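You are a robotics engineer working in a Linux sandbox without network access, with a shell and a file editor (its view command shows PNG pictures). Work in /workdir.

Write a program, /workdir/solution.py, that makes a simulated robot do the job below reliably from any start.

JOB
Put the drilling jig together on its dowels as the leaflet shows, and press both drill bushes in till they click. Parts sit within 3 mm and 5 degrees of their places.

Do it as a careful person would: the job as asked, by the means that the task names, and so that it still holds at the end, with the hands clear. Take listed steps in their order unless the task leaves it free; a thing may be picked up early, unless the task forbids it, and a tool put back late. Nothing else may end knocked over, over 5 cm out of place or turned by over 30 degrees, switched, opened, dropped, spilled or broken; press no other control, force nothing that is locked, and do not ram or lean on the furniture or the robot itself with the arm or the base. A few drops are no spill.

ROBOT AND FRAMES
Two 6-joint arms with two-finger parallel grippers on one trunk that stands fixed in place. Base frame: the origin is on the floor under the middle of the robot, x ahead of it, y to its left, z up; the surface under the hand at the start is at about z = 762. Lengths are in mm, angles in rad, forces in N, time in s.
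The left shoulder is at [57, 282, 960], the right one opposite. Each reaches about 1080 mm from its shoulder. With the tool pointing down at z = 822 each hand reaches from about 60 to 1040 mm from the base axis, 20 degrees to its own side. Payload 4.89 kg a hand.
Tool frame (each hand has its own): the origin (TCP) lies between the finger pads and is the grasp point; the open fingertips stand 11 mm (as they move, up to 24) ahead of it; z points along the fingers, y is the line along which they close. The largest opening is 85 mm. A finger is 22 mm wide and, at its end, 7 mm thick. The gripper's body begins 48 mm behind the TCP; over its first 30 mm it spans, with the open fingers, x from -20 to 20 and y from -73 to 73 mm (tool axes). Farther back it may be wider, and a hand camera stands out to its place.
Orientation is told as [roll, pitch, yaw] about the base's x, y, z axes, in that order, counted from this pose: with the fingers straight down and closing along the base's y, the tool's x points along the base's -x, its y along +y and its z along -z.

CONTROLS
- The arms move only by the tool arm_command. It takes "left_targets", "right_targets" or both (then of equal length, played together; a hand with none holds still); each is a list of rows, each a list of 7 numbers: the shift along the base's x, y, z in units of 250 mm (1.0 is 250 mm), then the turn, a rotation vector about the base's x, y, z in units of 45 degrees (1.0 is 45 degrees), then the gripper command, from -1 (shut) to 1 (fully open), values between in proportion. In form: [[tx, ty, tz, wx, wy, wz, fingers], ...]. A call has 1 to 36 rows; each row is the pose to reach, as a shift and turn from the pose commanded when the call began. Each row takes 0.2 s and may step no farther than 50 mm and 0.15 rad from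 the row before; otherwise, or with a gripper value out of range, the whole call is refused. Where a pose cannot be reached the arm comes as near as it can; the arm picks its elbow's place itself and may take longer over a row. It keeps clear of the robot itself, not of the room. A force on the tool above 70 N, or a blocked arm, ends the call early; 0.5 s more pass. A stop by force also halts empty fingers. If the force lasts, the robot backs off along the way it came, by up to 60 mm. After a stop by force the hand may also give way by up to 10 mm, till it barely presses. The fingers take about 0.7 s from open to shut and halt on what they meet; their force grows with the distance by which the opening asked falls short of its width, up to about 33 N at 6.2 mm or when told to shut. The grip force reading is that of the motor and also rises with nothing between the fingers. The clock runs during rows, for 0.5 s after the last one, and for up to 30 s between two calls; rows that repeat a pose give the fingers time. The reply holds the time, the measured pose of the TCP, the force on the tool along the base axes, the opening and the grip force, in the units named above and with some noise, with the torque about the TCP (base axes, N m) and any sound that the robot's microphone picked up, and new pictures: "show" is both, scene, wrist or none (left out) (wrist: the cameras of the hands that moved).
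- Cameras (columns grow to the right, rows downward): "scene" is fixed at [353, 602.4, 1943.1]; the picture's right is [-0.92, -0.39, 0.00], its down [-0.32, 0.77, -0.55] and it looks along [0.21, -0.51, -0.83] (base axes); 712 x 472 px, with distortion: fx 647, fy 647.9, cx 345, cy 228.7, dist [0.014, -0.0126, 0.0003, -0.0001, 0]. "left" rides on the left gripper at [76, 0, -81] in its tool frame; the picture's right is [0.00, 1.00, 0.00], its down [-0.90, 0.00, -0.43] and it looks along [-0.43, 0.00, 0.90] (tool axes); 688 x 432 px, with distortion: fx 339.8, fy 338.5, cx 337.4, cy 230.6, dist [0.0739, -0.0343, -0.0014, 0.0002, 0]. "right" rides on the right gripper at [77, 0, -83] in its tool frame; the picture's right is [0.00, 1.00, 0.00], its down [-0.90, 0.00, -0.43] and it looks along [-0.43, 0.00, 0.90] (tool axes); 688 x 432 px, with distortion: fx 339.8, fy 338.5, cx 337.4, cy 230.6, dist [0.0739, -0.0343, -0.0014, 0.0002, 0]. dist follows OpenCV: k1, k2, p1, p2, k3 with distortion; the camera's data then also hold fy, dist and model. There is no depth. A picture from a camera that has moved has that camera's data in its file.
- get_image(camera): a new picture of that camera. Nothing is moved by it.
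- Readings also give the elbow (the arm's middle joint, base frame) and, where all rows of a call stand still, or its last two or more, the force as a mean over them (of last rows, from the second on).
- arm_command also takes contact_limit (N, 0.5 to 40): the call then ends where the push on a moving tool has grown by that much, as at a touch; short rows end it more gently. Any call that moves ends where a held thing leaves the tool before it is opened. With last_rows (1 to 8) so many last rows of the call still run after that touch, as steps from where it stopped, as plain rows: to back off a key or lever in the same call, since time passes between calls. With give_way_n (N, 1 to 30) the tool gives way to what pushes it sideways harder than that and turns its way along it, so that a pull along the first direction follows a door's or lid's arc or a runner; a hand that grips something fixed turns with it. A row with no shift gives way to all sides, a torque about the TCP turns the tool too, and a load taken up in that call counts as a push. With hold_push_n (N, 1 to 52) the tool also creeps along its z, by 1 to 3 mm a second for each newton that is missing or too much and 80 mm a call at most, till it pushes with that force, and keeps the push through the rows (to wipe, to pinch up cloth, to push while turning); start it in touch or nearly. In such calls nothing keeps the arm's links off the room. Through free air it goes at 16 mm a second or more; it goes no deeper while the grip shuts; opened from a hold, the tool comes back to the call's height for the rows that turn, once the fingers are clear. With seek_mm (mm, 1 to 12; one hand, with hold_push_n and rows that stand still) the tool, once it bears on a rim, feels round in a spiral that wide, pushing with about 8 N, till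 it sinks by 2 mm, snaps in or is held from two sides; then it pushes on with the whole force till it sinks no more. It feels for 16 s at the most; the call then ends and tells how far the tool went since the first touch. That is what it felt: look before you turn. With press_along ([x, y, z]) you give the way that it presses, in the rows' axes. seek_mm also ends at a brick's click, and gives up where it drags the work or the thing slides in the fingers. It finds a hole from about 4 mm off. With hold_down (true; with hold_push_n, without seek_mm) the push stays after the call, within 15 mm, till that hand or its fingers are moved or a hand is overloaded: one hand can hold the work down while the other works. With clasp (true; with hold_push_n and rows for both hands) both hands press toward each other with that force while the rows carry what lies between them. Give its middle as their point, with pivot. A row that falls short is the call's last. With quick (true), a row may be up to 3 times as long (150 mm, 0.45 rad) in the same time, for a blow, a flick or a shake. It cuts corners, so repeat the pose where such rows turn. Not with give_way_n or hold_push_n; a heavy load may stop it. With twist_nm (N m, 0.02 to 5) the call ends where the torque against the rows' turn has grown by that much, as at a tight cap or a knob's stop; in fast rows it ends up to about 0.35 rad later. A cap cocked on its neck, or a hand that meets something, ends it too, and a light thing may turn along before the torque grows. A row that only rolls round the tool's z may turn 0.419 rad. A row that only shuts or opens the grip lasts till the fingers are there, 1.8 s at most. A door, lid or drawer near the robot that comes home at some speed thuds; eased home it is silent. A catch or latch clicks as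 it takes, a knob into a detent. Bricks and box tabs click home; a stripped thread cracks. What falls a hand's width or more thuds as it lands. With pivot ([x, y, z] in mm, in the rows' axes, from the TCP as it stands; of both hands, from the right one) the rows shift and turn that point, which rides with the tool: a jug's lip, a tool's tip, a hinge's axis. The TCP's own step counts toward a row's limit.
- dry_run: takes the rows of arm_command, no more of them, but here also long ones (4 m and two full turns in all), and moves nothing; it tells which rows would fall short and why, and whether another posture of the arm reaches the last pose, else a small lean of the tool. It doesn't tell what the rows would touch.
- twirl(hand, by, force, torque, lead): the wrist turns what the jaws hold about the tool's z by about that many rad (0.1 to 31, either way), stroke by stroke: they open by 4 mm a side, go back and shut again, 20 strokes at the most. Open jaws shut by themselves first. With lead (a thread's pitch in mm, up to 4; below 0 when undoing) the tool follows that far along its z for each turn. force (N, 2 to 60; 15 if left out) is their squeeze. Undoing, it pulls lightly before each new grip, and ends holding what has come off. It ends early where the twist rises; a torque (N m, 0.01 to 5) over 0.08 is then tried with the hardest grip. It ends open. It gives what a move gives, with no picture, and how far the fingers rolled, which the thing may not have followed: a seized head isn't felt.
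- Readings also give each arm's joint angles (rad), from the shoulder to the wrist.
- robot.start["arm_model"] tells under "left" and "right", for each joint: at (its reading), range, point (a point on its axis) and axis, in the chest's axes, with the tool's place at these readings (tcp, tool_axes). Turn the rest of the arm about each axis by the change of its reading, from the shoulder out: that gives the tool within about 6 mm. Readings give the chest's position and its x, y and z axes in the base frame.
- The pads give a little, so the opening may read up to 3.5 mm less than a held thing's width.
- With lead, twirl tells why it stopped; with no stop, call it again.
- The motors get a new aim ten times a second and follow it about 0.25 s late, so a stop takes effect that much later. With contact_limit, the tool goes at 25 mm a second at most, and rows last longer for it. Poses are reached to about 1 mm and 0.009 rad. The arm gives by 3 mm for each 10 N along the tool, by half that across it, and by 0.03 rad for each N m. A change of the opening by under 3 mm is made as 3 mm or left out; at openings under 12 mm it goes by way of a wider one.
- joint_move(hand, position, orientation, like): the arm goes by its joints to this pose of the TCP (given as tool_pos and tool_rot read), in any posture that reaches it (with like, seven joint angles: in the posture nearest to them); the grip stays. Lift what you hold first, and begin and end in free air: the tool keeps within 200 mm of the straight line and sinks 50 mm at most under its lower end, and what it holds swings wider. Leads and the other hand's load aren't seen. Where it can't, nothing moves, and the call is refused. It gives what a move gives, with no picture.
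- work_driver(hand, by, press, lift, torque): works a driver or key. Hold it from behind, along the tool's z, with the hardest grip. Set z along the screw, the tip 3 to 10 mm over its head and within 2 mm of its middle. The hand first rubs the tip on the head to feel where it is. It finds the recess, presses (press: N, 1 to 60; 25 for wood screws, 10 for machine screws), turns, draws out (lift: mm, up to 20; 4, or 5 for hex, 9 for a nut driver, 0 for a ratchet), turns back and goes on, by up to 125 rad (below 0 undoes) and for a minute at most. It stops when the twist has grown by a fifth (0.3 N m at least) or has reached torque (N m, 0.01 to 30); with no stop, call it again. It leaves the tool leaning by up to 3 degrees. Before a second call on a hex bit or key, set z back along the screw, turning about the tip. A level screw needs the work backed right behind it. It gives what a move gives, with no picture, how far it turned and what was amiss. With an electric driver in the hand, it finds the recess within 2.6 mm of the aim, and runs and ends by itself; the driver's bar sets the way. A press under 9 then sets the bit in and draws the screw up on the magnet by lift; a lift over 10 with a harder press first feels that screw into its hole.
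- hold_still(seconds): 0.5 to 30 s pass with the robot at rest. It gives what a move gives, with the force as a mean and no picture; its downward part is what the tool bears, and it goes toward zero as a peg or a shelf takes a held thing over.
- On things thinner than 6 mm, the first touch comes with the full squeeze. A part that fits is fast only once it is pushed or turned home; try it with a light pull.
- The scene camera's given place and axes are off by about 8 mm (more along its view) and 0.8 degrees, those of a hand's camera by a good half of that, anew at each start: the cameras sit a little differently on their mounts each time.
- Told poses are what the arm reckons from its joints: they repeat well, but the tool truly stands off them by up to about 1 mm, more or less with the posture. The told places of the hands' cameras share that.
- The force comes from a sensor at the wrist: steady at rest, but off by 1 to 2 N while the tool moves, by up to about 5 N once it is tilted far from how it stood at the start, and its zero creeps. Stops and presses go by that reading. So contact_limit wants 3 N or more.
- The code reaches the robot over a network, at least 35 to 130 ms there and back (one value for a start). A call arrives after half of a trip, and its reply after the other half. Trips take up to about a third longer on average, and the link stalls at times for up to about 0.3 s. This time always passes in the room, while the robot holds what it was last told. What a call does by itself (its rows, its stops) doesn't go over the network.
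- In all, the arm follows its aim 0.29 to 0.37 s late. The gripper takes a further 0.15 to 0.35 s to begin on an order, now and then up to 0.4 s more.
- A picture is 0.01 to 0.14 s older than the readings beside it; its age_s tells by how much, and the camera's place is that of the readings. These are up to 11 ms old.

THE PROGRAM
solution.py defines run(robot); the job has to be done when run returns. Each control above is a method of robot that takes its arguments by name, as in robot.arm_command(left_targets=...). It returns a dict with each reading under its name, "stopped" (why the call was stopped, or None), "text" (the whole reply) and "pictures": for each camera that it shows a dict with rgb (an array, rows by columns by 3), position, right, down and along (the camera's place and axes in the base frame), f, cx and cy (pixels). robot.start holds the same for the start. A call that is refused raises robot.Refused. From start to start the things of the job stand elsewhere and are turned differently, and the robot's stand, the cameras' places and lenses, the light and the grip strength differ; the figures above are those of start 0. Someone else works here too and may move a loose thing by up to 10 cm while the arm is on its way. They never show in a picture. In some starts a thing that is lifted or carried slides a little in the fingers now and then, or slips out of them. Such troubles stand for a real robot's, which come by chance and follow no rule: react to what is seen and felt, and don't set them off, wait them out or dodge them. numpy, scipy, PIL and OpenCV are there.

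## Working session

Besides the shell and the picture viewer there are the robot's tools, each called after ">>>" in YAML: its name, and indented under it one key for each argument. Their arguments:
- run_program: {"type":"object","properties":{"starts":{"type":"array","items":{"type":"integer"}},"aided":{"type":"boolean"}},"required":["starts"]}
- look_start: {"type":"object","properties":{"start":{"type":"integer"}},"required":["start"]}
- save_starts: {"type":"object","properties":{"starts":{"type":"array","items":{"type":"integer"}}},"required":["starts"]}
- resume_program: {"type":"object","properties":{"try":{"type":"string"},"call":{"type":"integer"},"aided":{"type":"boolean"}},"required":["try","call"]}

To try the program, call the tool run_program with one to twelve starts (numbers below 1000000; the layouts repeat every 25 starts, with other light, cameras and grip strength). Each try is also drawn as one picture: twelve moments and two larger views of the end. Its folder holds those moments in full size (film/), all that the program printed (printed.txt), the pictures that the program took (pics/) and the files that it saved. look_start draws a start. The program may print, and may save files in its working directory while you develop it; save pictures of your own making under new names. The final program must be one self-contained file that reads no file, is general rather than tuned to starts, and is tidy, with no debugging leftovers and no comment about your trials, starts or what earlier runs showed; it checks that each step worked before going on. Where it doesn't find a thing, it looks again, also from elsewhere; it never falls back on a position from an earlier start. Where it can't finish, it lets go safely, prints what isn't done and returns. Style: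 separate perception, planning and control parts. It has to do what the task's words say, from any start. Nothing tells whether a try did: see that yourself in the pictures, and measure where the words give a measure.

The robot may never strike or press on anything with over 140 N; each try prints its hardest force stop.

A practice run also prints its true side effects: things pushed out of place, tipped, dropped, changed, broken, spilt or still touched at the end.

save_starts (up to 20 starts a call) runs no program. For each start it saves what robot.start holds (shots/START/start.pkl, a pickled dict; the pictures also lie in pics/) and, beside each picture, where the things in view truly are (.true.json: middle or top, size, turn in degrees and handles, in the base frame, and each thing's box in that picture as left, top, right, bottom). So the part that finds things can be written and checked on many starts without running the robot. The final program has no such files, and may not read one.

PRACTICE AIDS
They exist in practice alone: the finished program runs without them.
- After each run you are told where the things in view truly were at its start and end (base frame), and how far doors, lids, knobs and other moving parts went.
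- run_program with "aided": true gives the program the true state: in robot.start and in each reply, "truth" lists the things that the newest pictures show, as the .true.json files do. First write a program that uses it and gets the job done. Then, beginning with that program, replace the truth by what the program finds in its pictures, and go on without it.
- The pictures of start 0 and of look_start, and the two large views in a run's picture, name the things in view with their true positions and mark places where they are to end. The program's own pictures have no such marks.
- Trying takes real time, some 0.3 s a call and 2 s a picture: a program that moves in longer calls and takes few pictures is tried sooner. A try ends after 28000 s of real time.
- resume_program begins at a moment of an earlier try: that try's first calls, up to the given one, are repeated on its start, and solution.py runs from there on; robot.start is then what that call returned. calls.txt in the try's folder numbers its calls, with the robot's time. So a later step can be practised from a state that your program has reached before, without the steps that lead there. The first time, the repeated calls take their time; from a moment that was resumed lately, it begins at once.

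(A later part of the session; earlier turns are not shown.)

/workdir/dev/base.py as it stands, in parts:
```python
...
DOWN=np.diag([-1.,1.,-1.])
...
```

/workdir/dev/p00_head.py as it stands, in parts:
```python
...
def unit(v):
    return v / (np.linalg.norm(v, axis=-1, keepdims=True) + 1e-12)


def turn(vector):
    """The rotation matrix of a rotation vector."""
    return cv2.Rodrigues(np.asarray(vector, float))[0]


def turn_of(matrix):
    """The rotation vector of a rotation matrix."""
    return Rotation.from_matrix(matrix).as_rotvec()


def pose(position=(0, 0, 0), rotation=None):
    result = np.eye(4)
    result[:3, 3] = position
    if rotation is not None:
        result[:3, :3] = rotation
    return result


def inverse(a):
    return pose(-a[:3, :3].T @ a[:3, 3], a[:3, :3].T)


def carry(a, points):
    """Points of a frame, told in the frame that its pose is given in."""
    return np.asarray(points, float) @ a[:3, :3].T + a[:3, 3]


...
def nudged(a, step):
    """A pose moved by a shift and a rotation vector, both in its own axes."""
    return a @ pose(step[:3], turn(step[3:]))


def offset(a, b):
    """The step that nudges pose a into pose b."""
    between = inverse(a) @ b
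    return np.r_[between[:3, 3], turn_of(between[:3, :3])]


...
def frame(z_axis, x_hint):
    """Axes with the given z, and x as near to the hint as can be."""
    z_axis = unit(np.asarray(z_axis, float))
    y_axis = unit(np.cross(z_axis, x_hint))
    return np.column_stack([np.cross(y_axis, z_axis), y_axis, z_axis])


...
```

View /workdir/tmp/a.png

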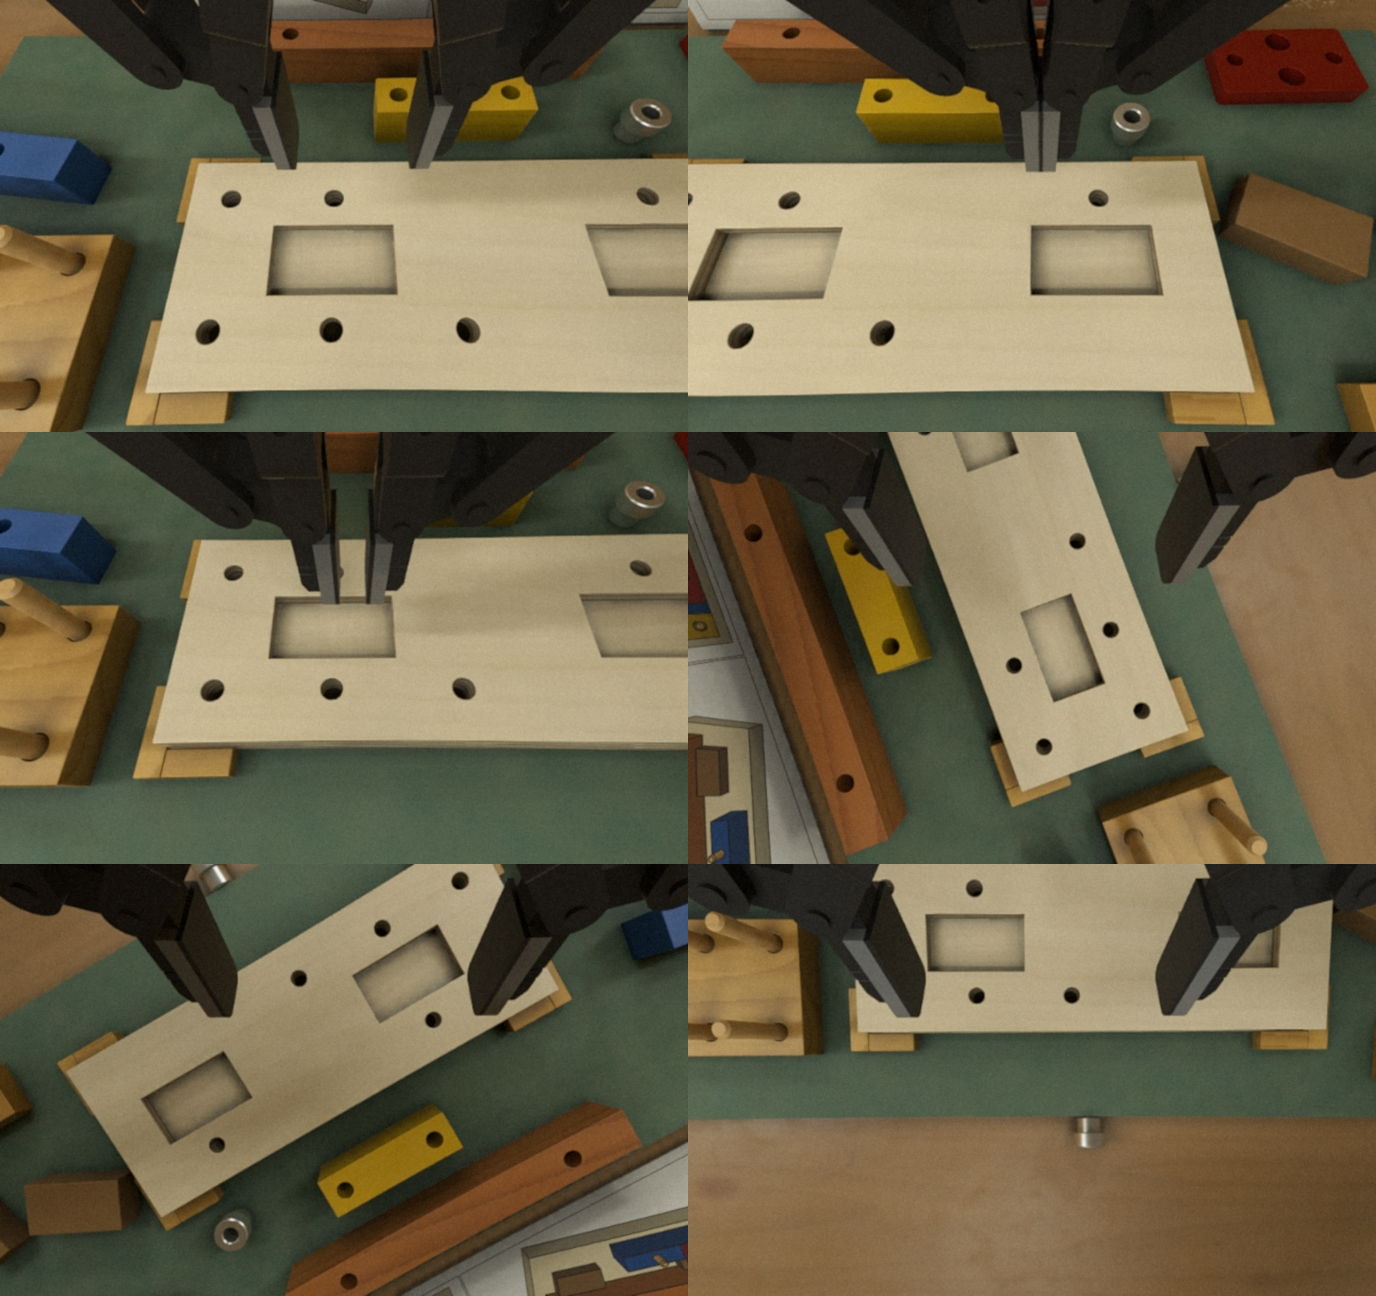

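```bash
cd /workdir; cat > dev/p10_shapes.py <<'E'
# ======================================================================================
# Shapes
# ======================================================================================


@dataclass
class Block:
    """A box, or a cylinder about its z, given by its pose and its half sizes."""

    place: np.ndarray
    half: np.ndarray
    round: bool = False

    def moved(self, a):
        return Block(a @ self.place, self.half, self.round)

    def distance(self, points):
        """The signed distance of points from the surface."""
        local = np.abs((points - self.place[:3, 3]) @ self.place[:3, :3])
        if self.round:
            beyond = np.stack([np.hypot(local[..., 0], local[..., 1]), local[..., 2]], -1) - self.half[1:]
        else:
            beyond = local - self.half
        return np.linalg.norm(np.maximum(beyond, 0), axis=-1) + np.minimum(beyond.max(-1), 0)

    def entry(self, eye, rays, grow=0.0):
        """How many lengths of each ray it takes to enter the block; infinite if it misses."""
        start = (eye - self.place[:3, 3]) @ self.place[:3, :3]
        way = rays @ self.place[:3, :3] + 1e-9
        half = self.half + grow
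        one, other = (-half - start) / way, (half - start) / way
        enter, leave = np.minimum(one, other).max(-1), np.maximum(one, other).min(-1)
        if self.round:
            square = (way[..., :2] ** 2).sum(-1)
            middle = -(way[..., :2] * start[..., :2]).sum(-1) / square
            spread = middle**2 - ((start[..., :2] ** 2).sum(-1) - half[0] ** 2) / square
            root = np.sqrt(np.maximum(spread, 0))
            enter, leave = np.maximum(enter, middle - root), np.minimum(leave, middle + root)
        return np.where((enter < leave) & (leave > 0), enter, np.inf)

    def skin(self, spacing):
        """Points all over the surface."""
        def steps(half):
            return np.linspace(-half, half, max(2, int(np.ceil(2 * half / spacing)) + 1))

        if self.round:
            angles = np.linspace(0, 2 * np.pi, max(8, int(2 * np.pi * self.half[0] / spacing)), endpoint=False)
            rim = np.column_stack([np.cos(angles), np.sin(angles), 0 * angles]) * self.half[0]
            local = np.vstack([rim + Z * z for z in steps(self.half[2])] + [Z * self.half[2], -Z * self.half[2]])
        else:
            local = np.array(list(itertools.product(*map(steps, self.half))))
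            local = local[np.isclose(np.abs(local), self.half).any(1)]
        return carry(self.place, local)


def box(middle, size):
    return Block(pose(middle), np.array(size) / 2)


def box_between(low, high):
    return box((np.array(low) + high) / 2, np.abs(np.array(high, float) - low))


def cylinder(middle, diameter, height):
    return Block(pose(middle), np.array([diameter, diameter, height]) / 2, round=True)


# An edge is sampled in rows of: point, tangent, the normals of the two faces that meet there, kind.
OUTLINE, CREASE, HOLLOW = 0, 1, 2


def straight_edge(a, b, normals, kind, spacing):
    count = max(3, int(np.linalg.norm(b - a) / spacing))
    share = (np.arange(count)[:, None] + 1) / (count + 1)
    return np.hstack([a + (b - a) * share, np.tile(np.r_[unit(b - a), np.ravel(normals), kind], (count, 1))])


def round_edge(middle, diameter, face, kind, count=20):
    """The rim of a hole (HOLLOW) or of a cylinder (OUTLINE) in a face that looks up (1) or down (-1)."""
    angles = np.linspace(0, 2 * np.pi, count, endpoint=False)
    out = np.column_stack([np.cos(angles), np.sin(angles), 0 * angles])
    up = np.tile(Z * face, (count, 1))
    second = up if kind == HOLLOW else out
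    return np.column_stack([middle + out * diameter / 2, np.cross(up, out), up, second, np.full(count, kind)])


def rectangle_edges(middle, size, kind, spacing):
    """The rim of a pocket (HOLLOW) or of a plate's top (OUTLINE)."""
    corners = np.array(middle) + np.array([[1, -1, 0], [1, 1, 0], [-1, 1, 0], [-1, -1, 0]]) * np.r_[size, 0] / 2
    return np.vstack([straight_edge(a, b, (Z, Z), kind, spacing) for a, b in zip(corners, np.roll(corners, -1, 0))])


def box_edges(size, spacing):
    half, rows = np.array(size) / 2, []
    for axis, (s, t) in itertools.product(range(3), itertools.product((1, -1), repeat=2)):
        along, first, second = np.roll(np.eye(3), -axis, axis=0)
        middle = (s * first + t * second) * half
        rows.append(straight_edge(middle - along * half, middle + along * half, (s * first, t * second), OUTLINE, spacing))
    return np.vstack(rows)


@dataclass
class Shape:
    """A rigid thing as the blocks that it fills and the edges that a camera can see of it."""

    blocks: list
    edges: np.ndarray

    def at(self, place):
        return [block.moved(place) for block in self.blocks]

    def seen_from(self, eye):
        """The points, tangents and kinds of the edges that show from a point in the shape's frame.

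        Tangents run so that the shape (or the hollow) lies on their left.
        """
        point, tangent, first, second = (self.edges[:, i:i + 3] for i in (0, 3, 6, 9))
        sight = unit(eye - point)
        one, other = (first * sight).sum(1), (second * sight).sum(1)
        folded = (first * second).sum(1) < 0.5
        kind = np.where(folded & (np.minimum(one, other) > 0), CREASE, self.edges[:, 12])
        outward = (np.cross(tangent, sight) * (first + second)).sum(1)
        tangent = np.where((folded & (outward < 0))[:, None], -tangent, tangent)
        rows = [np.column_stack([point, tangent, kind])[np.maximum(one, other) > np.where(folded, 0.0, 0.2)]]
        for block in self.blocks:
            radius, away = block.half[0], np.hypot(*eye[:2])
            if block.round and away > 1.2 * radius:
                heights = np.linspace(-1, 1, int(block.half[2]) + 4)[1:-1, None] * block.half[2] + block.place[2, 3]
                for side in (1, -1):
                    angle = np.arctan2(eye[1], eye[0]) + side * np.arccos(radius / away)
                    line = radius * (X * np.cos(angle) + Y * np.sin(angle)) + Z * heights
                    rows.append(np.column_stack([line, np.tile(np.r_[Z * side, OUTLINE], (len(line), 1))]))
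        rows = np.vstack(rows)
        if len(self.blocks) > 1:
            rows = rows[~hidden(eye, rows[:, :3], self.blocks, grow=-0.3)]
        return rows[:, :3], rows[:, 3:6], rows[:, 6]


def hidden(eye, points, blocks, grow=0.0):
    """Which of the points one of the blocks covers from the eye."""
    covered = np.zeros(points.shape[:-1], bool)
    for block in blocks:
        covered |= block.entry(eye, points - eye, grow) < 1
    return covered


E
cat > tmp/cal1.py <<'E'
exec(open('dev/p00_head.py').read()); exec(open('dev/p10_shapes.py').read())
import pickle,sys
np.set_printoptions(precision=3,suppress=True,linewidth=170)
def cam(p):
    R=np.column_stack([p['right'],p['down'],p['along']]); u,_,vt=np.linalg.svd(R)
    return pose(p['position'],u@vt)
def proj(p,P,df=0,dc=(0,0)):
    x,y=P[:,0]/P[:,2],P[:,1]/P[:,2]; k1,k2,p1,p2,k3=p['dist']; r=x*x+y*y; s=1+r*(k1+r*(k2+r*k3))
    return np.column_stack([(x*s+2*p1*x*y+p2*(r+2*x*x))*p['f']*(1+df)+p['cx']+dc[0],(y*s+p1*(r+2*y*y)+2*p2*x*y)*p['fy']*(1+df)+p['cy']+dc[1]])
def build(g):
    H=[(g[0],g[1]),(-g[0],g[1]),(g[0],g[2]),(-g[0],g[2]),(-g[0],g[3]),(g[0],g[4])]
    return np.vstack([round_edge(np.r_[h,0],g[5],1,HOLLOW) for h in H]+[rectangle_edges((0,y,0),g[8:10],HOLLOW,5) for y in g[6:8]]+[rectangle_edges((0,0,0),(g[10],g[11]),OUTLINE,10)])
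def match(p,C,B,E,reach):
    T=inverse(C)@B
    P=carry(T,E[:,:3]); uv=proj(p,P); t=unit(proj(p,carry(T,E[:,:3]+E[:,3:6]*.1))-uv); n=np.column_stack([-t[:,1],t[:,0]])
    s=np.arange(-reach-1,reach+1.01,.25); xy=(uv[:,None]+n[:,None]*s[:,None]).astype(np.float32)
    im=cv2.GaussianBlur(p['rgb'].astype(np.float32).mean(2),(0,0),.7)
    pr=cv2.remap(im,xy[...,0],xy[...,1],cv2.INTER_CUBIC)
    d=(pr[:,4:]-pr[:,:-4])*np.where(E[:,12]==HOLLOW,1,-1)[:,None]; s=s[2:-2]
    i=np.clip(d.argmax(1),1,len(s)-2); a,b,c=(d[np.arange(len(d)),i+k] for k in (-1,0,1))
    o=s[i]+.25*np.clip(.5*(a-c)/(a-2*b+c-1e-9),-1,1)
    ok=(b>8)&(uv[:,0]>8)&(uv[:,0]<680)&(uv[:,1]>8)&(uv[:,1]<424)&(pr.max(1)>120)&((uv[:,1]<255)|(pr.min(1)>65))
    return ok,n,uv+n*o[:,None]
g0=np.array([32.5,123.5,70,10,-90,11.5,70,-85,36,62,110,290.])
for run in sys.argv[1:]:
  S=pickle.load(open(f'runs/{run}/shots.pkl','rb'))
  for side in ('right','left'):
    V=[s for s in S if s['side']==side]
    B0=pose(V[0]['o']+[0,0,798]); g=g0.copy()
    # free poses
    steps=np.zeros((len(V),6)); Cs=[cam(v['pic']) for v in V]
    for reach in (14,8,4,2):
        M=[match(v['pic'],nudged(C,st),B0,build(g),reach) for v,C,st in zip(V,Cs,steps)]
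        def res1(i,st,E,df=0,dc=(0,0)):
            ok,n,t=M[i]; return ((proj(V[i]['pic'],carry(inverse(nudged(Cs[i],st))@B0,E[:,:3]),df,dc)-t)*n).sum(1)[ok]
        E=build(g)
        for i in range(len(V)):
            steps[i]=least_squares(lambda st:res1(i,st,E),steps[i],loss='cauchy',f_scale=reach/5,x_scale=[1,1,1,.01,.01,.01]).x
    n0=len(build(g))
    def geo(x):
        g=x[:12].copy(); 
        E=build(g0); # keep sample count
        H=[(g[0],g[1]),(-g[0],g[1]),(g[0],g[2]),(-g[0],g[2]),(-g[0],g[3]),(g[0],g[4])]
        H0=[(g0[0],g0[1]),(-g0[0],g0[1]),(g0[0],g0[2]),(-g0[0],g0[2]),(-g0[0],g0[3]),(g0[0],g0[4])]
        for k in range(6): E[20*k:20*k+20,:2]=(E[20*k:20*k+20,:2]-H0[k])*g[5]/g0[5]+H[k]
        m=len(rectangle_edges((0,0,0),g0[8:10],HOLLOW,5))
        for k in range(2): E[120+m*k:120+m*k+m,:2]=(E[120+m*k:120+m*k+m,:2]-[0,g0[6+k]])*g[8:10]/g0[8:10]+[0,g[6+k]]
        E[120+2*m:,:2]*=g[10:12]/g0[10:12]
        return E
    def full(x):
        E=geo(x); return np.concatenate([res1(i,x[15+6*i:21+6*i],E,x[12],x[13:15]) for i in range(len(V))]+[[(x[2]-x[4]-160)*5]])
    x=np.r_[g0,0,0,0,steps.ravel()]
    for it in range(2):
        r=least_squares(full,x,loss='cauchy',f_scale=.3,x_scale='jac',max_nfev=15); x=r.x
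        M=[match(v['pic'],nudged(C,st),B0,geo(x),2) for v,C,st in zip(V,Cs,x[15:].reshape(-1,6))]
    print(run,side,'geom',x[:15],'mad',np.median(abs(r.fun)))
    steps=x[15:].reshape(-1,6)
    def he(y): return np.concatenate([offset(inverse(nudged(B0,y[6:]))@nudged(C,y[:6]),inverse(B0)@nudged(C,st))*[1,1,1,200,200,200] for C,st in zip(Cs,steps)])
    r=least_squares(he,np.zeros(12)); print(' mount',r.x[:3],np.degrees(r.x[3:6]),' base',r.x[6:9],np.degrees(r.x[9:])); print('  resid rms',r.fun.reshape(-1,6).std(0))
E
time python3 tmp/cal1.py 004_start0 004_start7
```

```text
004_start0 right geom [ 32.498 124.09   70.104  10.078 -89.896   9.951  70.059 -84.798  34.802  60.715 110.083 290.041   0.001  -0.428  -0.311] mad 0.12761036775569762
 mount [-4.36   3.484 -1.979] [-0.035 -0.608  0.231]  base [0.746 0.391 0.206] [ 0.113 -0.045 -0.036]
  resid rms [0.203 0.22  0.114 0.223 0.148 0.075]
004_start0 left geom [ 32.488 124.091  70.1    10.109 -89.9     9.979  70.078 -84.837  34.801  60.795 110.116 290.099   0.002  -0.223  -0.03 ] mad 0.12024079388285797
 mount [  4.246  -3.674 -14.988] [-0.008 -0.509 -0.004]  base [-0.615 -0.805  1.485] [ 0.034 -0.027 -0.105]
  resid rms [0.245 0.509 0.226 0.616 0.237 0.083]
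004_start7 right geom [ 32.463 123.764  69.83    9.969 -89.894  10.039  69.824 -84.734  34.803  60.664 109.94  289.43    0.005  -0.035   0.016] mad 0.1518326219510152
 mount [ 2.232  0.869 -1.848] [-0.612 -0.182  1.472]  base [-0.973  0.891 -3.831] [ 0.14   0.127 -1.233]
  resid rms [2.763 3.93  3.248 4.553 1.954 0.852]
004_start7 left geom [ 32.494 124.049  70.058  10.101 -89.889  10.089  70.035 -84.825  34.824  60.804 110.047 289.967  -0.     -0.252  -0.571] mad 0.11132403419690282
 mount [ 1.341 -0.093  3.594] [-0.432 -0.21   0.346]  base [-0.468 -0.486 -3.619] [ 0.065  0.229 -0.2  ]
  resid rms [0.488 0.602 0.638 0.92  0.398 0.101]
real	0m17.217s
user	0m24.786s
sys	0m0.172s
```

```bash
cd /workdir; head -1 runs/004_start0/printed.txt; cat > tmp/fing.py <<'E'
exec(open('tmp/cal1.py').read().split('g0=np.array')[0])
S=pickle.load(open('runs/004_start0/shots.pkl','rb'))
V=[s for s in S if s['side']=='right']
Ms=[inverse(pose(v['pos'],Rotation.from_euler('xyz',v['rot']).as_matrix()@DOWN))@cam(v['pic']) for v in V]
M=nudged(Ms[0],np.mean([offset(Ms[0],m) for m in Ms],0)); print(M)
M=nudged(M,np.r_[-4.36,3.484,-1.979,rad([-0.035,-0.608,0.231])]); print(M)
def tip(g): return 11+np.sqrt(57.49**2-(37-(85.4-g)/2)**2)-44
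out=[]
for i in (10,1,3):
    v=V[i]; g=v['gap']; t=tip(g); k=4
    im=(255*(v['pic']['rgb'][:,:,::-1]/255.)**.6).astype(np.uint8)
    im=cv2.resize(im,None,fx=k,fy=k,interpolation=cv2.INTER_CUBIC)
    for s in (1,-1):
        b=box_between((-11,s*g/2,t-37.5),(11,s*(g/2+7.5),t))
        E=box_edges(b.half*2,1.5)
        uv=proj(v['pic'],carry(inverse(M)@b.place,E[:,:3]))
        for u in uv: cv2.circle(im,tuple(((u+.5)*k).astype(int)),1,(0,255,0),-1)
    out.append(im[220*k:,100*k:560*k][::-1,::-1])
cv2.imwrite('tmp/a.png',np.vstack(out)[:,:])
E
python3 tmp/fing.py
```

```text
dict_keys(['stopped', 'text', 'taken', 'truth', 'pictures'])
[[  0.     -0.903  -0.43   76.568]
 [  1.      0.      0.      0.267]
 [ -0.     -0.43    0.903 -83.195]
 [  0.      0.      0.      1.   ]]
[[ -0.008  -0.902  -0.431  74.273]
 [  1.     -0.004  -0.01   -4.093]
 [  0.008  -0.431   0.902 -86.479]
 [  0.      0.      0.      1.   ]]
```

View /workdir/tmp/a.png

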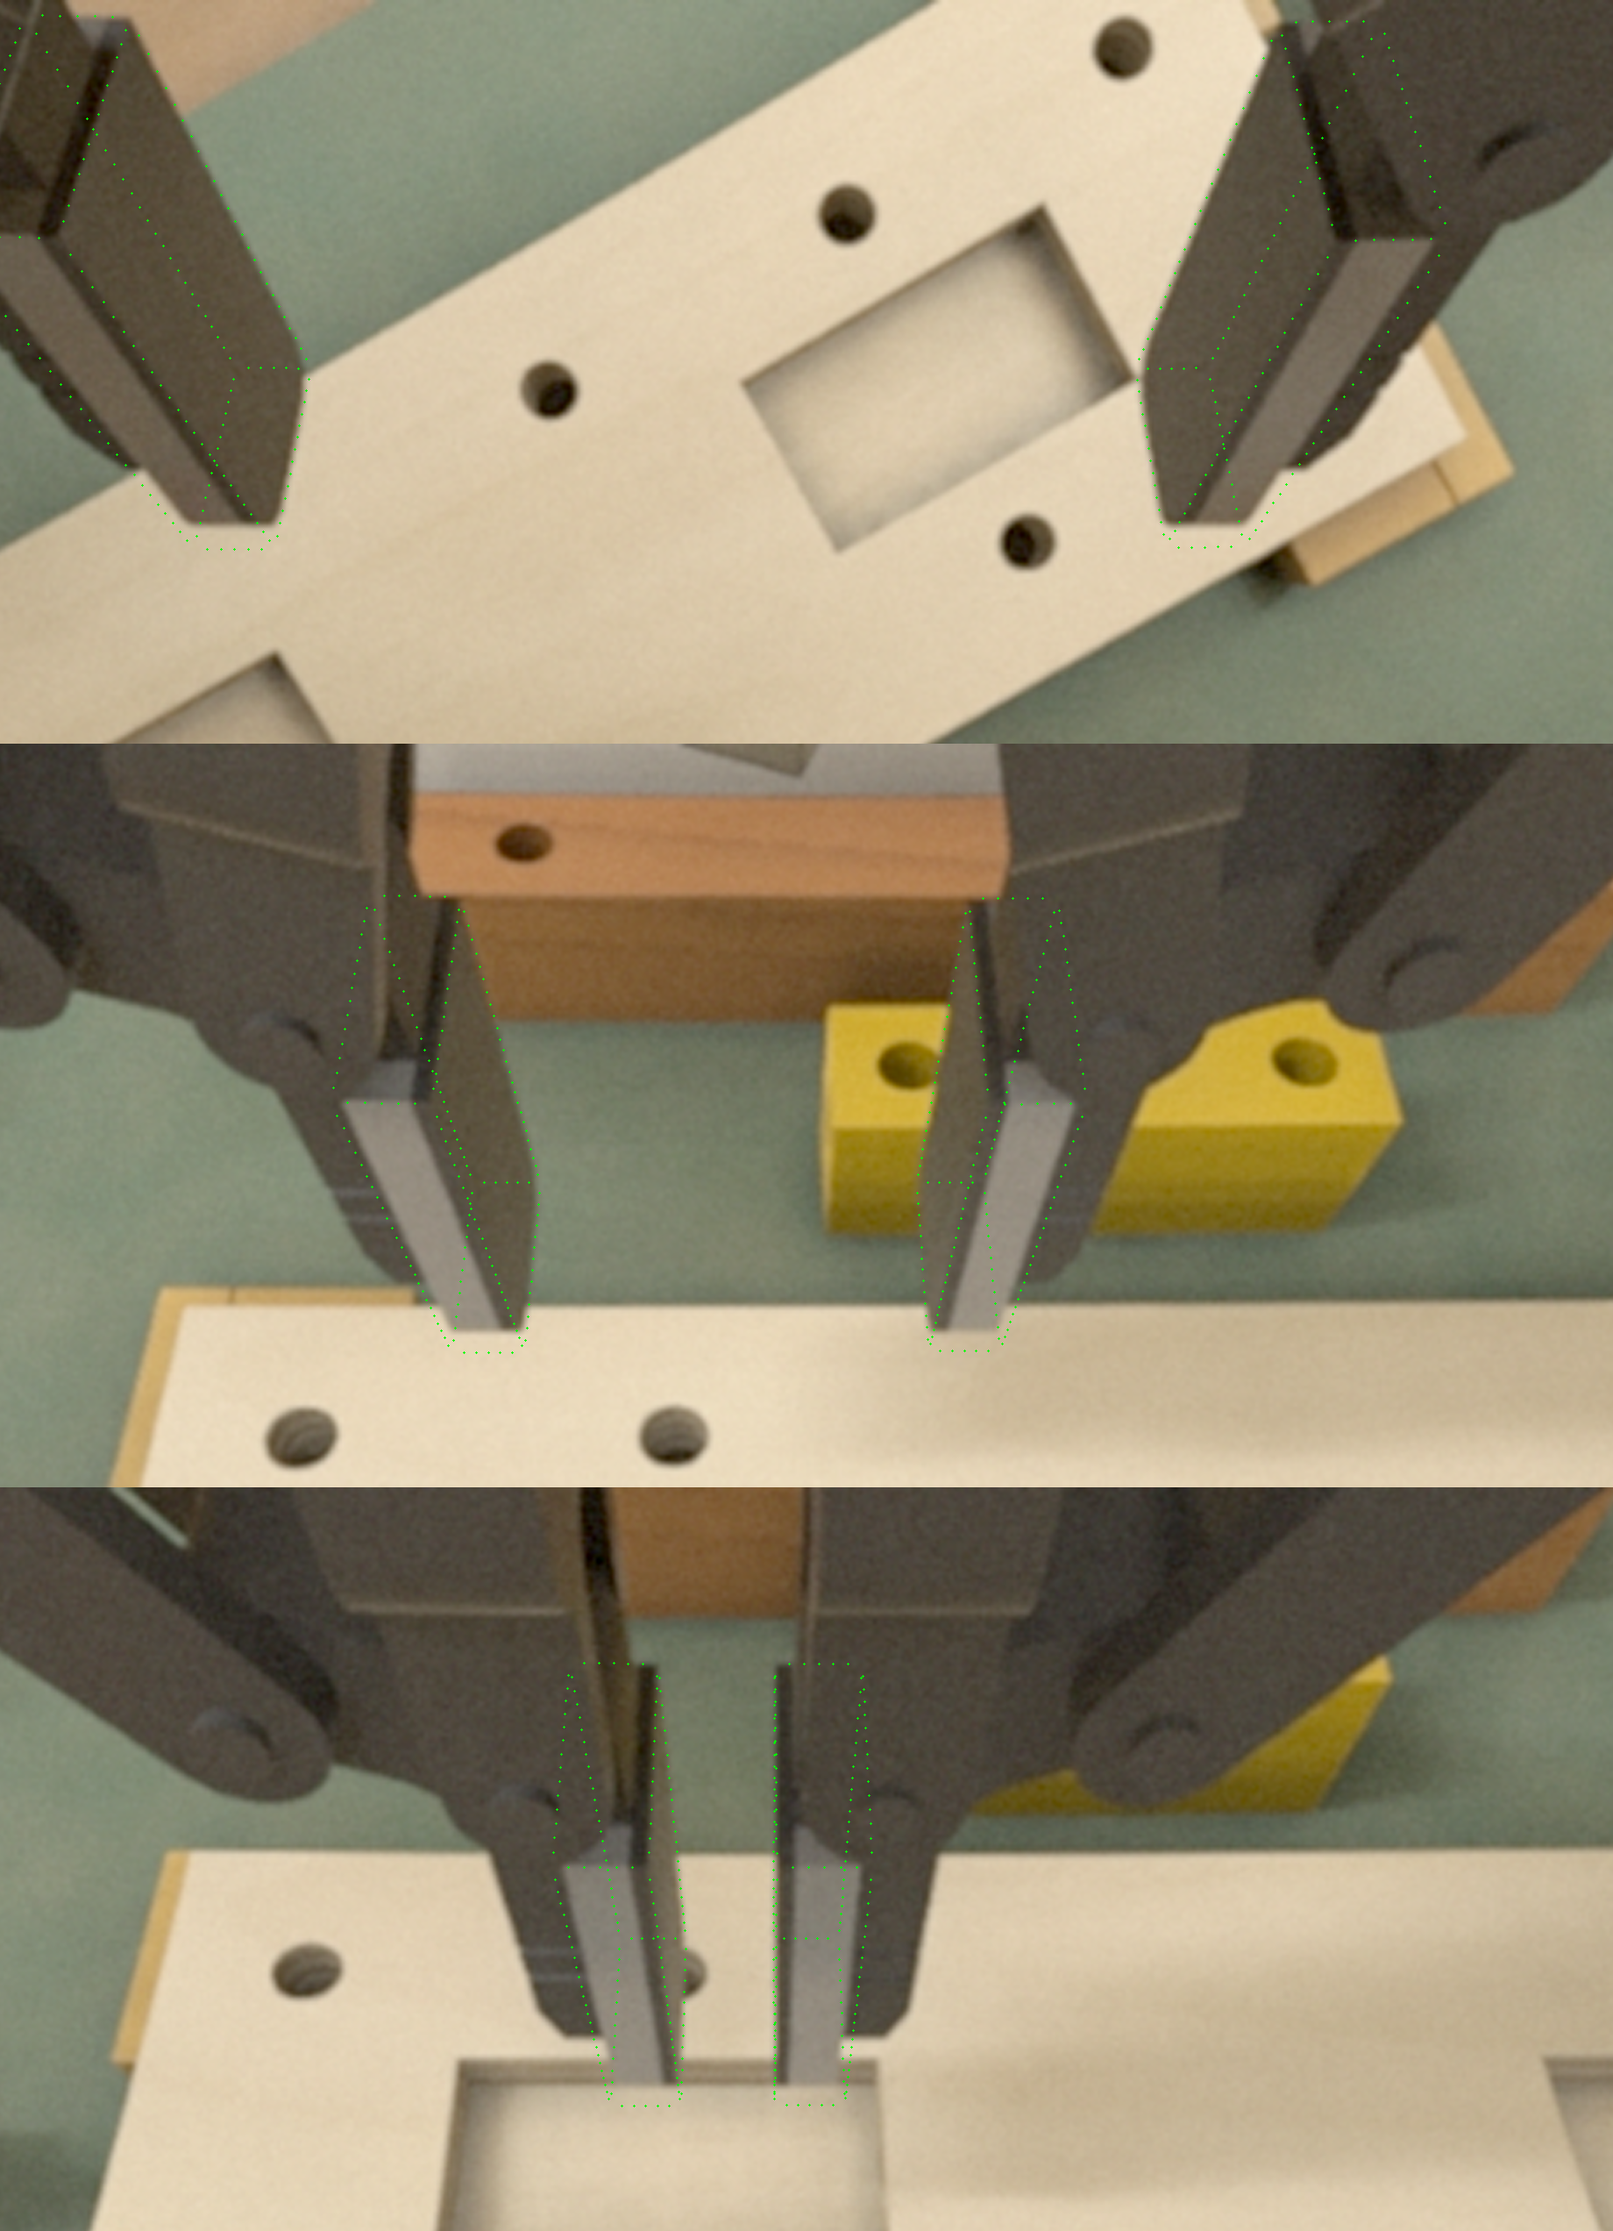

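```bash
cd /workdir; cat > dev/p12_kit.py <<'E'
# ======================================================================================
# The kit and the gripper
# ======================================================================================
# The jig's frame lies in the middle of the base's top face, y along it toward the end stop.

BASE_SIZE = (110.0, 290.0, 24.0)
BOARD_LEVEL, BENCH_LEVEL = -24.0, -36.0
HOLES = np.array([[32.5, -90, 0], [32.5, 70, 0], [32.5, 124, 0], [-32.5, 10, 0], [-32.5, 70, 0], [-32.5, 124, 0]])
POCKETS = np.array([[0, -85.0, 0], [0, 70.0, 0]])
BASE = Shape(
    [box((0, 0, -12), BASE_SIZE)],
    np.vstack([round_edge(hole, 10.1, 1, HOLLOW) for hole in HOLES]
              + [rectangle_edges(pocket, (34.8, 60.8), HOLLOW, 5) for pocket in POCKETS]
              + [rectangle_edges((0, 0, 0), BASE_SIZE[:2], OUTLINE, 8)]))

PAD_LENGTH, PAD_WIDTH, PAD_THICKNESS, TIP_RADIUS = 37.5, 22.0, 7.3, 5.0


def tip_ahead(gap):
    """How far the fingertips stand ahead of the TCP; they swing forward as they close."""
    return np.sqrt(57.5**2 - (gap / 2 - 5.7) ** 2) - 33.0


def finger_blocks(gap):
    """Both fingers with their links, in the tool's frame."""
    tip, blocks = tip_ahead(gap), []
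    for side in (1, -1):
        def across(y):
            return side * (gap / 2 + y)

        blocks += [box_between((-11, across(0), tip - PAD_LENGTH), (11, across(PAD_THICKNESS), tip)),
                   box_between((-8, across(7), tip - 36), (8, across(14), tip - 5)),
                   box_between((-14, across(2), tip - 52), (14, across(20), tip - 31))]
        for root, end, width in (((0, side * 13, -77), (0, across(7.5), tip - 44.5), 39),
                                 ((0, side * (56 + gap / 11), -66 - gap / 4), (0, across(25.5), tip - 51), 30)):
            way = np.subtract(end, root)
            place = pose(np.add(end, root) / 2, frame(way, X))
            blocks.append(Block(place, np.array([width / 2, 6.5, np.linalg.norm(way) / 2 + 6])))
    return blocks


def finger_edges(gap):
    """The edges of the finger pads that the hand's own camera sees sharply."""
    tip, half, rows = tip_ahead(gap), PAD_WIDTH / 2, []
    corner = TIP_RADIUS * (1 - np.sqrt(0.5))
    for side in (1, -1):
        inner, outer = side * gap / 2, side * (gap / 2 + PAD_THICKNESS)
        ends = [((half - corner, inner, tip - corner), (half - corner, outer, tip - corner)),
                ((half, inner + side, tip - PAD_LENGTH), (half, outer, tip - PAD_LENGTH))]
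        if gap > 30:
            ends += [((-half, inner, tip - PAD_LENGTH), (-half, inner, tip - TIP_RADIUS)),
                     ((-half + TIP_RADIUS, inner, tip), (half - TIP_RADIUS, inner, tip))]
        rows += [straight_edge(np.array(a), np.array(b), (X, X), OUTLINE, 1.5) for a, b in ends]
    return np.vstack(rows)


E
cat > dev/p20_view.py <<'E'
# ======================================================================================
# Perception: pictures and the fitting of shapes to them
# ======================================================================================


def told_place(picture):
    """The camera's pose as the robot tells it."""
    axes = np.column_stack([picture["right"], picture["down"], picture["along"]])
    return pose(picture["position"], Rotation.from_matrix(axes).as_matrix())


class View:
    """A picture, with the poses of its camera and of the tool that carries the camera."""

    def __init__(self, picture, mount, tool=None, gap=None):
        self.rgb = cv2.GaussianBlur(picture["rgb"].astype(np.float32), (0, 0), 0.7)
        self.focal = np.array([picture["f"], picture.get("fy", picture["f"])])
        self.centre = np.array([picture["cx"], picture["cy"]])
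        self.lens = np.array(picture.get("dist", np.zeros(5)), float)
        self.size = np.array(self.rgb.shape[1::-1])
        self.tool = np.eye(4) if tool is None else tool
        self.gap = gap
        self.fingers = [] if gap is None else [block.moved(self.tool) for block in finger_blocks(gap)]
        self.set_mount(mount)

    def set_mount(self, mount):
        self.place = self.tool @ mount
        self.eye = self.place[:3, 3]

    def project(self, points):
        """The pixels of points; those behind or far beside the camera land outside the picture."""
        local = (points - self.eye) @ self.place[:3, :3]
        flat = np.clip(local[..., :2] / np.maximum(local[..., 2:], 1e-3), -1.25, 1.25)
        x, y = flat[..., 0], flat[..., 1]
        k1, k2, p1, p2, k3 = self.lens
        square = x * x + y * y
        bent = np.minimum(square, 1.7)
        scale = 1 + bent * (k1 + bent * (k2 + bent * k3))
        return np.stack([x * scale + 2 * p1 * x * y + p2 * (square + 2 * x * x),
                         y * scale + 2 * p2 * x * y + p1 * (square + 2 * y * y)], -1) * self.focal + self.centre

    def rays(self, pixels):
        flat = (np.reshape(pixels, (-1, 1, 2)) - self.centre) / self.focal
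        flat = cv2.undistortPoints(flat, np.eye(3), self.lens).reshape(-1, 2)
        return np.column_stack([flat, np.ones(len(flat))]) @ self.place[:3, :3].T

    def on_level(self, pixels, height):
        """Where the pixels' rays meet a level plane."""
        rays = self.rays(pixels)
        return self.eye + rays * (height - self.eye[2]) / np.minimum(rays[:, 2:], -0.05)

    def within(self, pixels, margin=3):
        return ((pixels > margin) & (pixels < self.size - 1 - margin)).all(-1)

    def shows(self, points, others=()):
        """Which points lie in the picture with neither the fingers nor other blocks before them."""
        return (self.within(self.project(points)) & ~hidden(self.eye, points, self.fingers[:2], 0.6)
                & ~hidden(self.eye, points, self.fingers[2:], 2.0) & ~hidden(self.eye, points, others, 0.3))


def sample(image, pixels):
    """The image's values at pixels (n, m, 2)."""
    return cv2.remap(image, pixels.astype(np.float32), None, cv2.INTER_LINEAR, borderMode=cv2.BORDER_REPLICATE)


@dataclass
class Matches:
    """Points on a shape's edges, and how far across them the picture's edges lie."""

    points: np.ndarray    # in the shape's frame
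    slopes: np.ndarray    # pixels across the edge per mm, in the camera's frame
    shifts: np.ndarray    # pixels
    strength: np.ndarray  # 0 to 1
    kinds: np.ndarray

    def errors(self, in_camera):
        return (self.slopes * carry(in_camera, self.points)).sum(1) - self.shifts


def match_edges(view, place, points, tangents, kinds, reach):
    """Looks across each edge point, up to reach pixels away, for a step in the picture's colour."""
    if not len(points):
        return Matches(points, points, kinds, kinds, kinds)
    where, along = carry(place, points), tangents @ place[:3, :3].T
    outward = unit(np.cross(along, view.eye - where))
    pixels = view.project(where)
    forward = unit(view.project(where + 0.1 * along) - pixels)
    normal = np.column_stack([-forward[:, 1], forward[:, 0]])
    rate = ((view.project(where + 0.1 * outward) - pixels) * normal).sum(1) / 0.1
    normal *= np.sign(rate)[:, None]

    steps = np.arange(-reach - 1.5, reach + 1.6, 0.5)
    profile = sum(sample(view.rgb, (pixels + k * forward)[:, None] + normal[:, None] * steps[:, None])
                  for k in (-1, 0, 1)) / 3
    change = profile[:, 4:] - profile[:, :-4]
    size = np.linalg.norm(change, axis=2)
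    size[(kinds == HOLLOW)[:, None] & (change.sum(2) < 0)] = 0
    before, here, after = size[:, :-2], size[:, 1:-1], size[:, 2:]
    steps = steps[3:-3]
    contrast = here / (12 + 0.18 * np.linalg.norm(profile[:, 3:-3], axis=2))
    merit = np.where((here >= before) & (here > after), np.sqrt(contrast), 0) * np.exp(-0.5 * (steps / reach) ** 2)
    best = np.arange(len(points)), merit.argmax(1)
    fine = 0.25 * (before - after)[best] / ((before - 2 * here + after)[best] - 1e-6)
    strength = np.where(merit[best] > 0, np.clip(contrast[best] * 1.3 - 0.15, 0, 1), 0)
    slopes = (outward * np.abs(rate)[:, None]) @ view.place[:3, :3]
    return Matches(points, slopes, steps[best[1]] + np.clip(fine, -0.5, 0.5), strength, kinds)


def match_shape(view, shape, place, reach, others=()):
    points, tangents, kinds = shape.seen_from(carry(inverse(place), view.eye))
    shown = view.shows(carry(place, points), others)
    return match_edges(view, place, points[shown], tangents[shown], kinds[shown], reach)


@dataclass
class Belief:
    """A pose with its uncertainty: three shifts and three turns, along the given axes."""

    place: np.ndarray
    spread: tuple
    axes: np.ndarray = field(default_factory=lambda: np.eye(3))


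@dataclass
class Fit:
    place: np.ndarray
    support: float  # the share of the edges in view that the pictures bear out
    count: int      # edge points in view
    cost: float     # how far it lies from what was believed, in spreads squared


def fit_shape(views, shape, belief, reaches=(6, 4, 2.5, 2), others=(), start=None):
    """Moves a shape till its edges lie on those of the pictures."""
    place = (belief.place if start is None else start).copy()
    stiffness = np.kron(np.eye(2), belief.axes.T) / np.array(belief.spread)[:, None]

    def strain():
        return stiffness @ np.r_[place[:3, 3] - belief.place[:3, 3], turn_of(place[:3, :3] @ belief.place[:3, :3].T)]

    for reach in reaches:
        found = [match_shape(view, shape, place, reach, others) for view in views]
        points, shifts, strength, kinds = (np.concatenate([getattr(m, name) for m in found])
                                           for name in ("points", "shifts", "strength", "kinds"))
        if len(points) < 6:
            return Fit(place, 0.0, len(points), 0.0)
        slopes = np.vstack([m.slopes @ view.place[:3, :3].T for m, view in zip(found, views)])
        eyes = np.repeat([view.eye for view in views], [len(m.points) for m in found], axis=0)
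        for tolerance in (reach / 2, reach / 3, reach / 4):
            arms = points @ place[:3, :3].T
            errors = (slopes * (arms + place[:3, 3] - eyes)).sum(1) - shifts
            weights = strength / (1 + (errors / tolerance) ** 2) ** 2
            jacobian = np.hstack([slopes, np.cross(arms, slopes)])
            step = -np.linalg.solve(jacobian.T @ (jacobian * weights[:, None]) + stiffness.T @ stiffness,
                                    jacobian.T @ (weights * errors) + stiffness.T @ strain())
            place = pose(place[:3, 3] + step[:3], turn(step[3:]) @ place[:3, :3])
    support = np.average(np.sqrt(strength) * np.exp(-0.5 * errors**2), weights=np.where(kinds == CREASE, 0.4, 1))
    return Fit(place, support, len(points), float(strain() @ strain()))


E
cat > dev/p22_calib.py <<'E'
# ======================================================================================
# Perception: the base, and how the cameras sit on the hands
# ======================================================================================


def dark_spots(view):
    """The middles of small dark spots on bright ground."""
    grey = view.rgb.mean(2)
    ground = cv2.morphologyEx(grey, cv2.MORPH_CLOSE, np.ones((33, 33), np.uint8))
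    _, labels, stats, middles = cv2.connectedComponentsWithStats((grey < 0.7 * ground).astype(np.uint8))
    width, height, area = stats[:, 2:].T
    bright = sample(ground, middles[None])[0] > 0.65 * np.percentile(grey, 98)
    return middles[(area > 15) & (area < 900) & (area > 0.55 * width * height) & bright
                   & (np.maximum(width, height) < 2.5 * np.minimum(width, height))]


def find_base(view, level):
    """The base's pose, from the pattern of its holes in one picture; None if it doesn't show."""
    pixels = dark_spots(view)
    if len(pixels) < 4:
        return None
    spots = view.on_level(pixels, level) @ [1, 1j, 0]
    holes = HOLES @ [1, 1j, 0]
    guesses = {}
    for (a, b), (i, j) in itertools.product(itertools.combinations(range(len(holes)), 2),
                                            itertools.permutations(range(len(spots)), 2)):
        factor = (spots[j] - spots[i]) / (holes[b] - holes[a])
        if 0.75 < abs(factor) < 1.3:
            origin = spots[i] - factor * holes[a]
            apart = np.abs((origin + factor * holes)[:, None] - spots)
            pairs = tuple(np.where(apart.min(1) < 4, apart.argmin(1), -1))
            if sum(k >= 0 for k in pairs) >= 4:
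                middle = view.eye + (np.array([origin.real, origin.imag, level]) - view.eye) / abs(factor)
                guesses[pairs] = pose(middle, turn(Z * np.angle(factor)))
    fits = [fit_shape([view], BASE, Belief(guess, (9, 9, 9, 0.03, 0.03, 0.05))) for guess in guesses.values()]
    best = max(fits, key=lambda fit: fit.support, default=None)
    return best.place if best and best.support > 0.55 else None


def calibrate(views, bases, mount):
    """The camera's true pose on the tool, and the base's pose, from views of the base and the fingers.

    bases holds the base's pose as each view shows it with the camera at the told mount.
    """
    seen = [inverse(view.place) @ base for view, base in zip(views, bases)]
    base = pose(bases[0][:3, 3], turn(Z * turn_of(bases[0][:3, :3])[2]))
    arm_error = np.array([0.3, 0.3, 0.3, 0.0012, 0.0012, 0.0012])
    scale = np.array([1, 1, 1, 0.005, 0.005, 0.005])

    def disagreement(x):
        return np.concatenate([offset(nudged(base, x[6:]), view.tool @ nudged(mount, x[:6]) @ t) / scale
                               for view, t in zip(views, seen)] + [x[:6] / scale / 30, x[9:11] / 0.002])

    x = least_squares(disagreement, np.zeros(12), x_scale=np.tile(scale, 2)).x
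    mount, base = nudged(mount, x[:6]), nudged(base, x[6:])
    for reach in (7, 4, 2):
        of_base, of_fingers = [], []
        for view, t in zip(views, seen):
            view.set_mount(mount)
            of_base.append(match_shape(view, BASE, view.place @ t, 2))
            edges = finger_edges(view.gap)
            of_fingers.append(match_edges(view, view.tool, edges[:, :3], edges[:, 3:6], edges[:, 12], reach))

        def errors(x):
            camera, rows = nudged(mount, x[:6]), [x[9:11] / 0.002]
            for view, slip, on_base, on_fingers in zip(views, x[12:].reshape(-1, 6), of_base, of_fingers):
                in_camera = inverse(nudged(view.tool, slip) @ camera) @ nudged(base, x[6:12])
                rows += [softened(on_base.errors(in_camera), 0.5) * on_base.strength, slip / arm_error,
                         softened(on_fingers.errors(inverse(camera)), reach / 4) * on_fingers.strength]
            return np.concatenate(rows)

        x = least_squares(errors, np.zeros(12 + 6 * len(views)), x_scale=np.tile(scale, 2 + len(views)), max_nfev=12).x
        mount, base = nudged(mount, x[:6]), nudged(base, x[6:12])
    for view in views:
        view.set_mount(mount)
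    return mount, base


def softened(errors, tolerance):
    """Errors whose squares grow only slowly beyond the tolerance."""
    return np.sign(errors) * tolerance * np.sqrt(np.log1p((errors / tolerance) ** 2))


E
cat > tmp/lib.py <<'E'
import glob,pickle,sys,time
for _f in sorted(glob.glob('/workdir/dev/p[0-8]*.py')): exec(compile(open(_f).read(),_f,'exec'))
np.set_printoptions(precision=3,suppress=True,linewidth=170)
def draw(view,items,k=2,crop=None,gamma=.75):
    im=(255*np.clip(view.rgb[:,:,::-1]/255.,0,1)**gamma).astype(np.uint8)
    im=cv2.resize(im,None,fx=k,fy=k,interpolation=cv2.INTER_CUBIC)
    for it in items:
        sh,pl=it[:2]; col=it[2] if len(it)>2 else (0,255,0)
        P=carry(pl,sh.seen_from(carry(inverse(pl),view.eye))[0]) if hasattr(sh,'edges') else carry(pl,sh)
        for u in view.project(P): cv2.circle(im,tuple(((u+.5)*k).astype(int)),1 if k>2 else 0,col,-1)
    if crop is not None:
        c=(view.project(np.array(crop[0],float))*k).astype(int); r=crop[1]*k
        im=cv2.copyMakeBorder(im,2000,2000,2000,2000,0); c+=2000
        im=im[c[1]-r:c[1]+r,c[0]-r:c[0]+r]
    return np.ascontiguousarray(im[::-1,::-1])
def grid(ims,n,path='/workdir/tmp/a.png'):
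    ims=list(ims)
    while len(ims)%n: ims.append(ims[0]*0)
    cv2.imwrite(path,np.vstack([np.hstack(ims[i:i+n]) for i in range(0,len(ims),n)]))
E
cat > tmp/cal2.py <<'E'
exec(open('tmp/lib.py').read())
for run in ('004_start0','004_start7'):
  S=pickle.load(open(f'runs/{run}/shots.pkl','rb'))
  for side in ('right','left'):
    V=[s for s in S if s['side']==side]
    tools=[pose(v['pos'],Rotation.from_euler('xyz',v['rot']).as_matrix()@DOWN) for v in V]
    M=inverse(tools[0])@told_place(V[0]['pic'])
    views=[View(v['pic'],M,told_place(v['pic'])@inverse(M),v['gap']) for v in V]
    t=time.time(); bases=[find_base(v,798) for v in views]; print(run,side,[b is not None for b in bases],time.time()-t)
    views,bases=zip(*[(v,b) for v,b in zip(views,bases) if b is not None])
    fe=finger_edges
    res={}
    for name,idx,usef in (('all nofinger',range(len(views)),0),('all',range(len(views)),1),('few',[0,1,3,6,8],1),('few nof',[0,1,3,6,8],0)):
        finger_edges=fe if usef else (lambda g: fe(g)[:0])
        for v in views: v.set_mount(M)
        t=time.time(); m,b=calibrate([views[i] for i in idx],[bases[i] for i in idx],M)
        tcp=carry(inverse(m),[0,0,20]); res[name]=m
        print('  %-13s'%name,'tcp err vs first',carry(res['all nofinger'],tcp)-[0,0,20],np.degrees(offset(M,m)[3:]),'base',b[:3,3]-V[0]['o'],np.degrees(turn_of(b[:3,:3])),round(time.time()-t,1))
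    finger_edges=fe
    for v in views: v.set_mount(res['all nofinger'])
    for i in (0,1):
        v=views[i]; e=fe(v.gap); mm=match_edges(v,v.tool,e[:,:3],e[:,3:6],e[:,12],4)
        key=np.r_[0,np.cumsum(np.linalg.norm(np.diff(e[:,:3],axis=0),axis=1)>2.2)]
        print('   finger shifts',v.gap,np.array([np.median(mm.shifts[key==k]) for k in np.unique(key)]))
    pickle.dump((res['all'],M),open(f'tmp/mount_{run}_{side}.pkl','wb'))
E
python3 tmp/cal2.py
```

```text
004_start0 right [True, True, True, True, True, True, True, True, True, True, True, True, True, True] 0.3728148937225342
  all nofinger  tcp err vs first [ 0. -0. -0.] [-0.022 -0.596  0.166] base [  0.766   0.505 798.471] [ 0.056 -0.06   0.014] 2.6
  all           tcp err vs first [-0.66   0.634 -0.298] [-0.214 -0.468  0.103] base [  0.653   0.298 798.203] [ 0.09  -0.186  0.105] 3.5
  few           tcp err vs first [-0.637  0.648 -0.378] [-0.183 -0.416  0.08 ] base [  0.587   0.122 798.031] [ 0.158 -0.183  0.156] 0.5
  few nof       tcp err vs first [-0.129  0.043  0.778] [ 0.011 -0.61   0.18 ] base [  0.636   0.363 799.265] [ 0.04  -0.034 -0.001] 0.4
   finger shifts 85.2 [ 2.455  3.605  0.827  2.578 -1.828 -3.396  2.834  1.286]
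   finger shifts 42.4 [ 2.553  3.448  1.298  2.016 -2.487 -3.118  1.826  1.717]
004_start0 left [True, True, True, True, True, True, True, True, True, True, True, True, True, False] 0.34858083724975586
  all nofinger  tcp err vs first [-0. -0.  0.] [ 0.027 -0.49  -0.044] base [ -0.412  -0.727 797.756] [-0.008 -0.063 -0.069] 2.0
  all           tcp err vs first [-0.105  0.145  0.624] [ 0.013 -0.435 -0.162] base [ -0.439  -0.808 798.371] [-0.018 -0.079  0.055] 2.3
  few           tcp err vs first [-0.039  0.137  0.506] [ 0.048 -0.413 -0.165] base [ -0.328  -0.812 798.301] [ 0.012 -0.033  0.065] 0.4
  few nof       tcp err vs first [-0.026 -0.069  0.176] [ 0.034 -0.48  -0.04 ] base [ -0.374  -0.678 797.971] [ 0.009 -0.051 -0.069] 0.4
   finger shifts 85.2 [-0.973 -1.135  0.407  0.064  1.352  1.817 -0.135  0.836]
   finger shifts 42.4 [-0.538 -0.982  0.49   0.408  0.585  1.123 -0.114  0.63 ]
004_start7 right [True, True, True, True, True, True, True, True, True, True, True, True, True, False] 0.39583396911621094
  all nofinger  tcp err vs first [ 0.  0. -0.] [-0.234  0.33   0.301] base [ -0.755   0.381 798.736] [ 0.012  0.071 -0.01 ] 2.3
  all           tcp err vs first [ 0.642  0.541 -0.161] [-0.088  0.453  0.24 ] base [ -0.519   0.177 798.565] [0.049 0.166 0.084] 2.9
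  few           tcp err vs first [ 0.69   0.546 -0.215] [-0.081  0.507  0.21 ] base [ -0.27    0.093 798.38 ] [0.115 0.196 0.139] 0.5
  few nof       tcp err vs first [-0.054  0.056  0.47 ] [-0.233  0.362  0.245] base [ -0.721   0.296 799.147] [0.025 0.067 0.053] 0.4
   finger shifts 85.1 [-1.375 -0.919  2.999  1.931  1.575  1.226  0.097  1.14 ]
   finger shifts 43.1 [-1.817 -1.803  2.002  1.436  1.897  1.669  0.72   1.299]
004_start7 left [True, True, True, True, True, True, True, True, True, True, True, True, True, True] 0.39783787727355957
  all nofinger  tcp err vs first [-0. -0.  0.] [-0.34  -0.175  0.148] base [ -0.59   -0.406 796.463] [-0.016  0.182 -0.02 ] 2.6
  all           tcp err vs first [0.174 0.029 0.331] [-0.293 -0.193  0.232] base [ -0.59   -0.395 796.768] [ 0.     0.209 -0.102] 2.6
  few           tcp err vs first [0.168 0.015 0.354] [-0.3   -0.195  0.245] base [ -0.518  -0.282 796.748] [ 0.017  0.188 -0.115] 0.4
  few nof       tcp err vs first [-0.181 -0.061  0.673] [-0.349 -0.175  0.156] base [ -0.669  -0.242 797.09 ] [-0.007  0.152 -0.026] 0.4
   finger shifts 85.1 [-1.753 -2.108  0.506 -0.584  1.191  1.67  -0.106  0.559]
   finger shifts 42.4 [-1.315 -1.84   0.123 -0.43   1.045  1.543 -0.056  0.425]
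```

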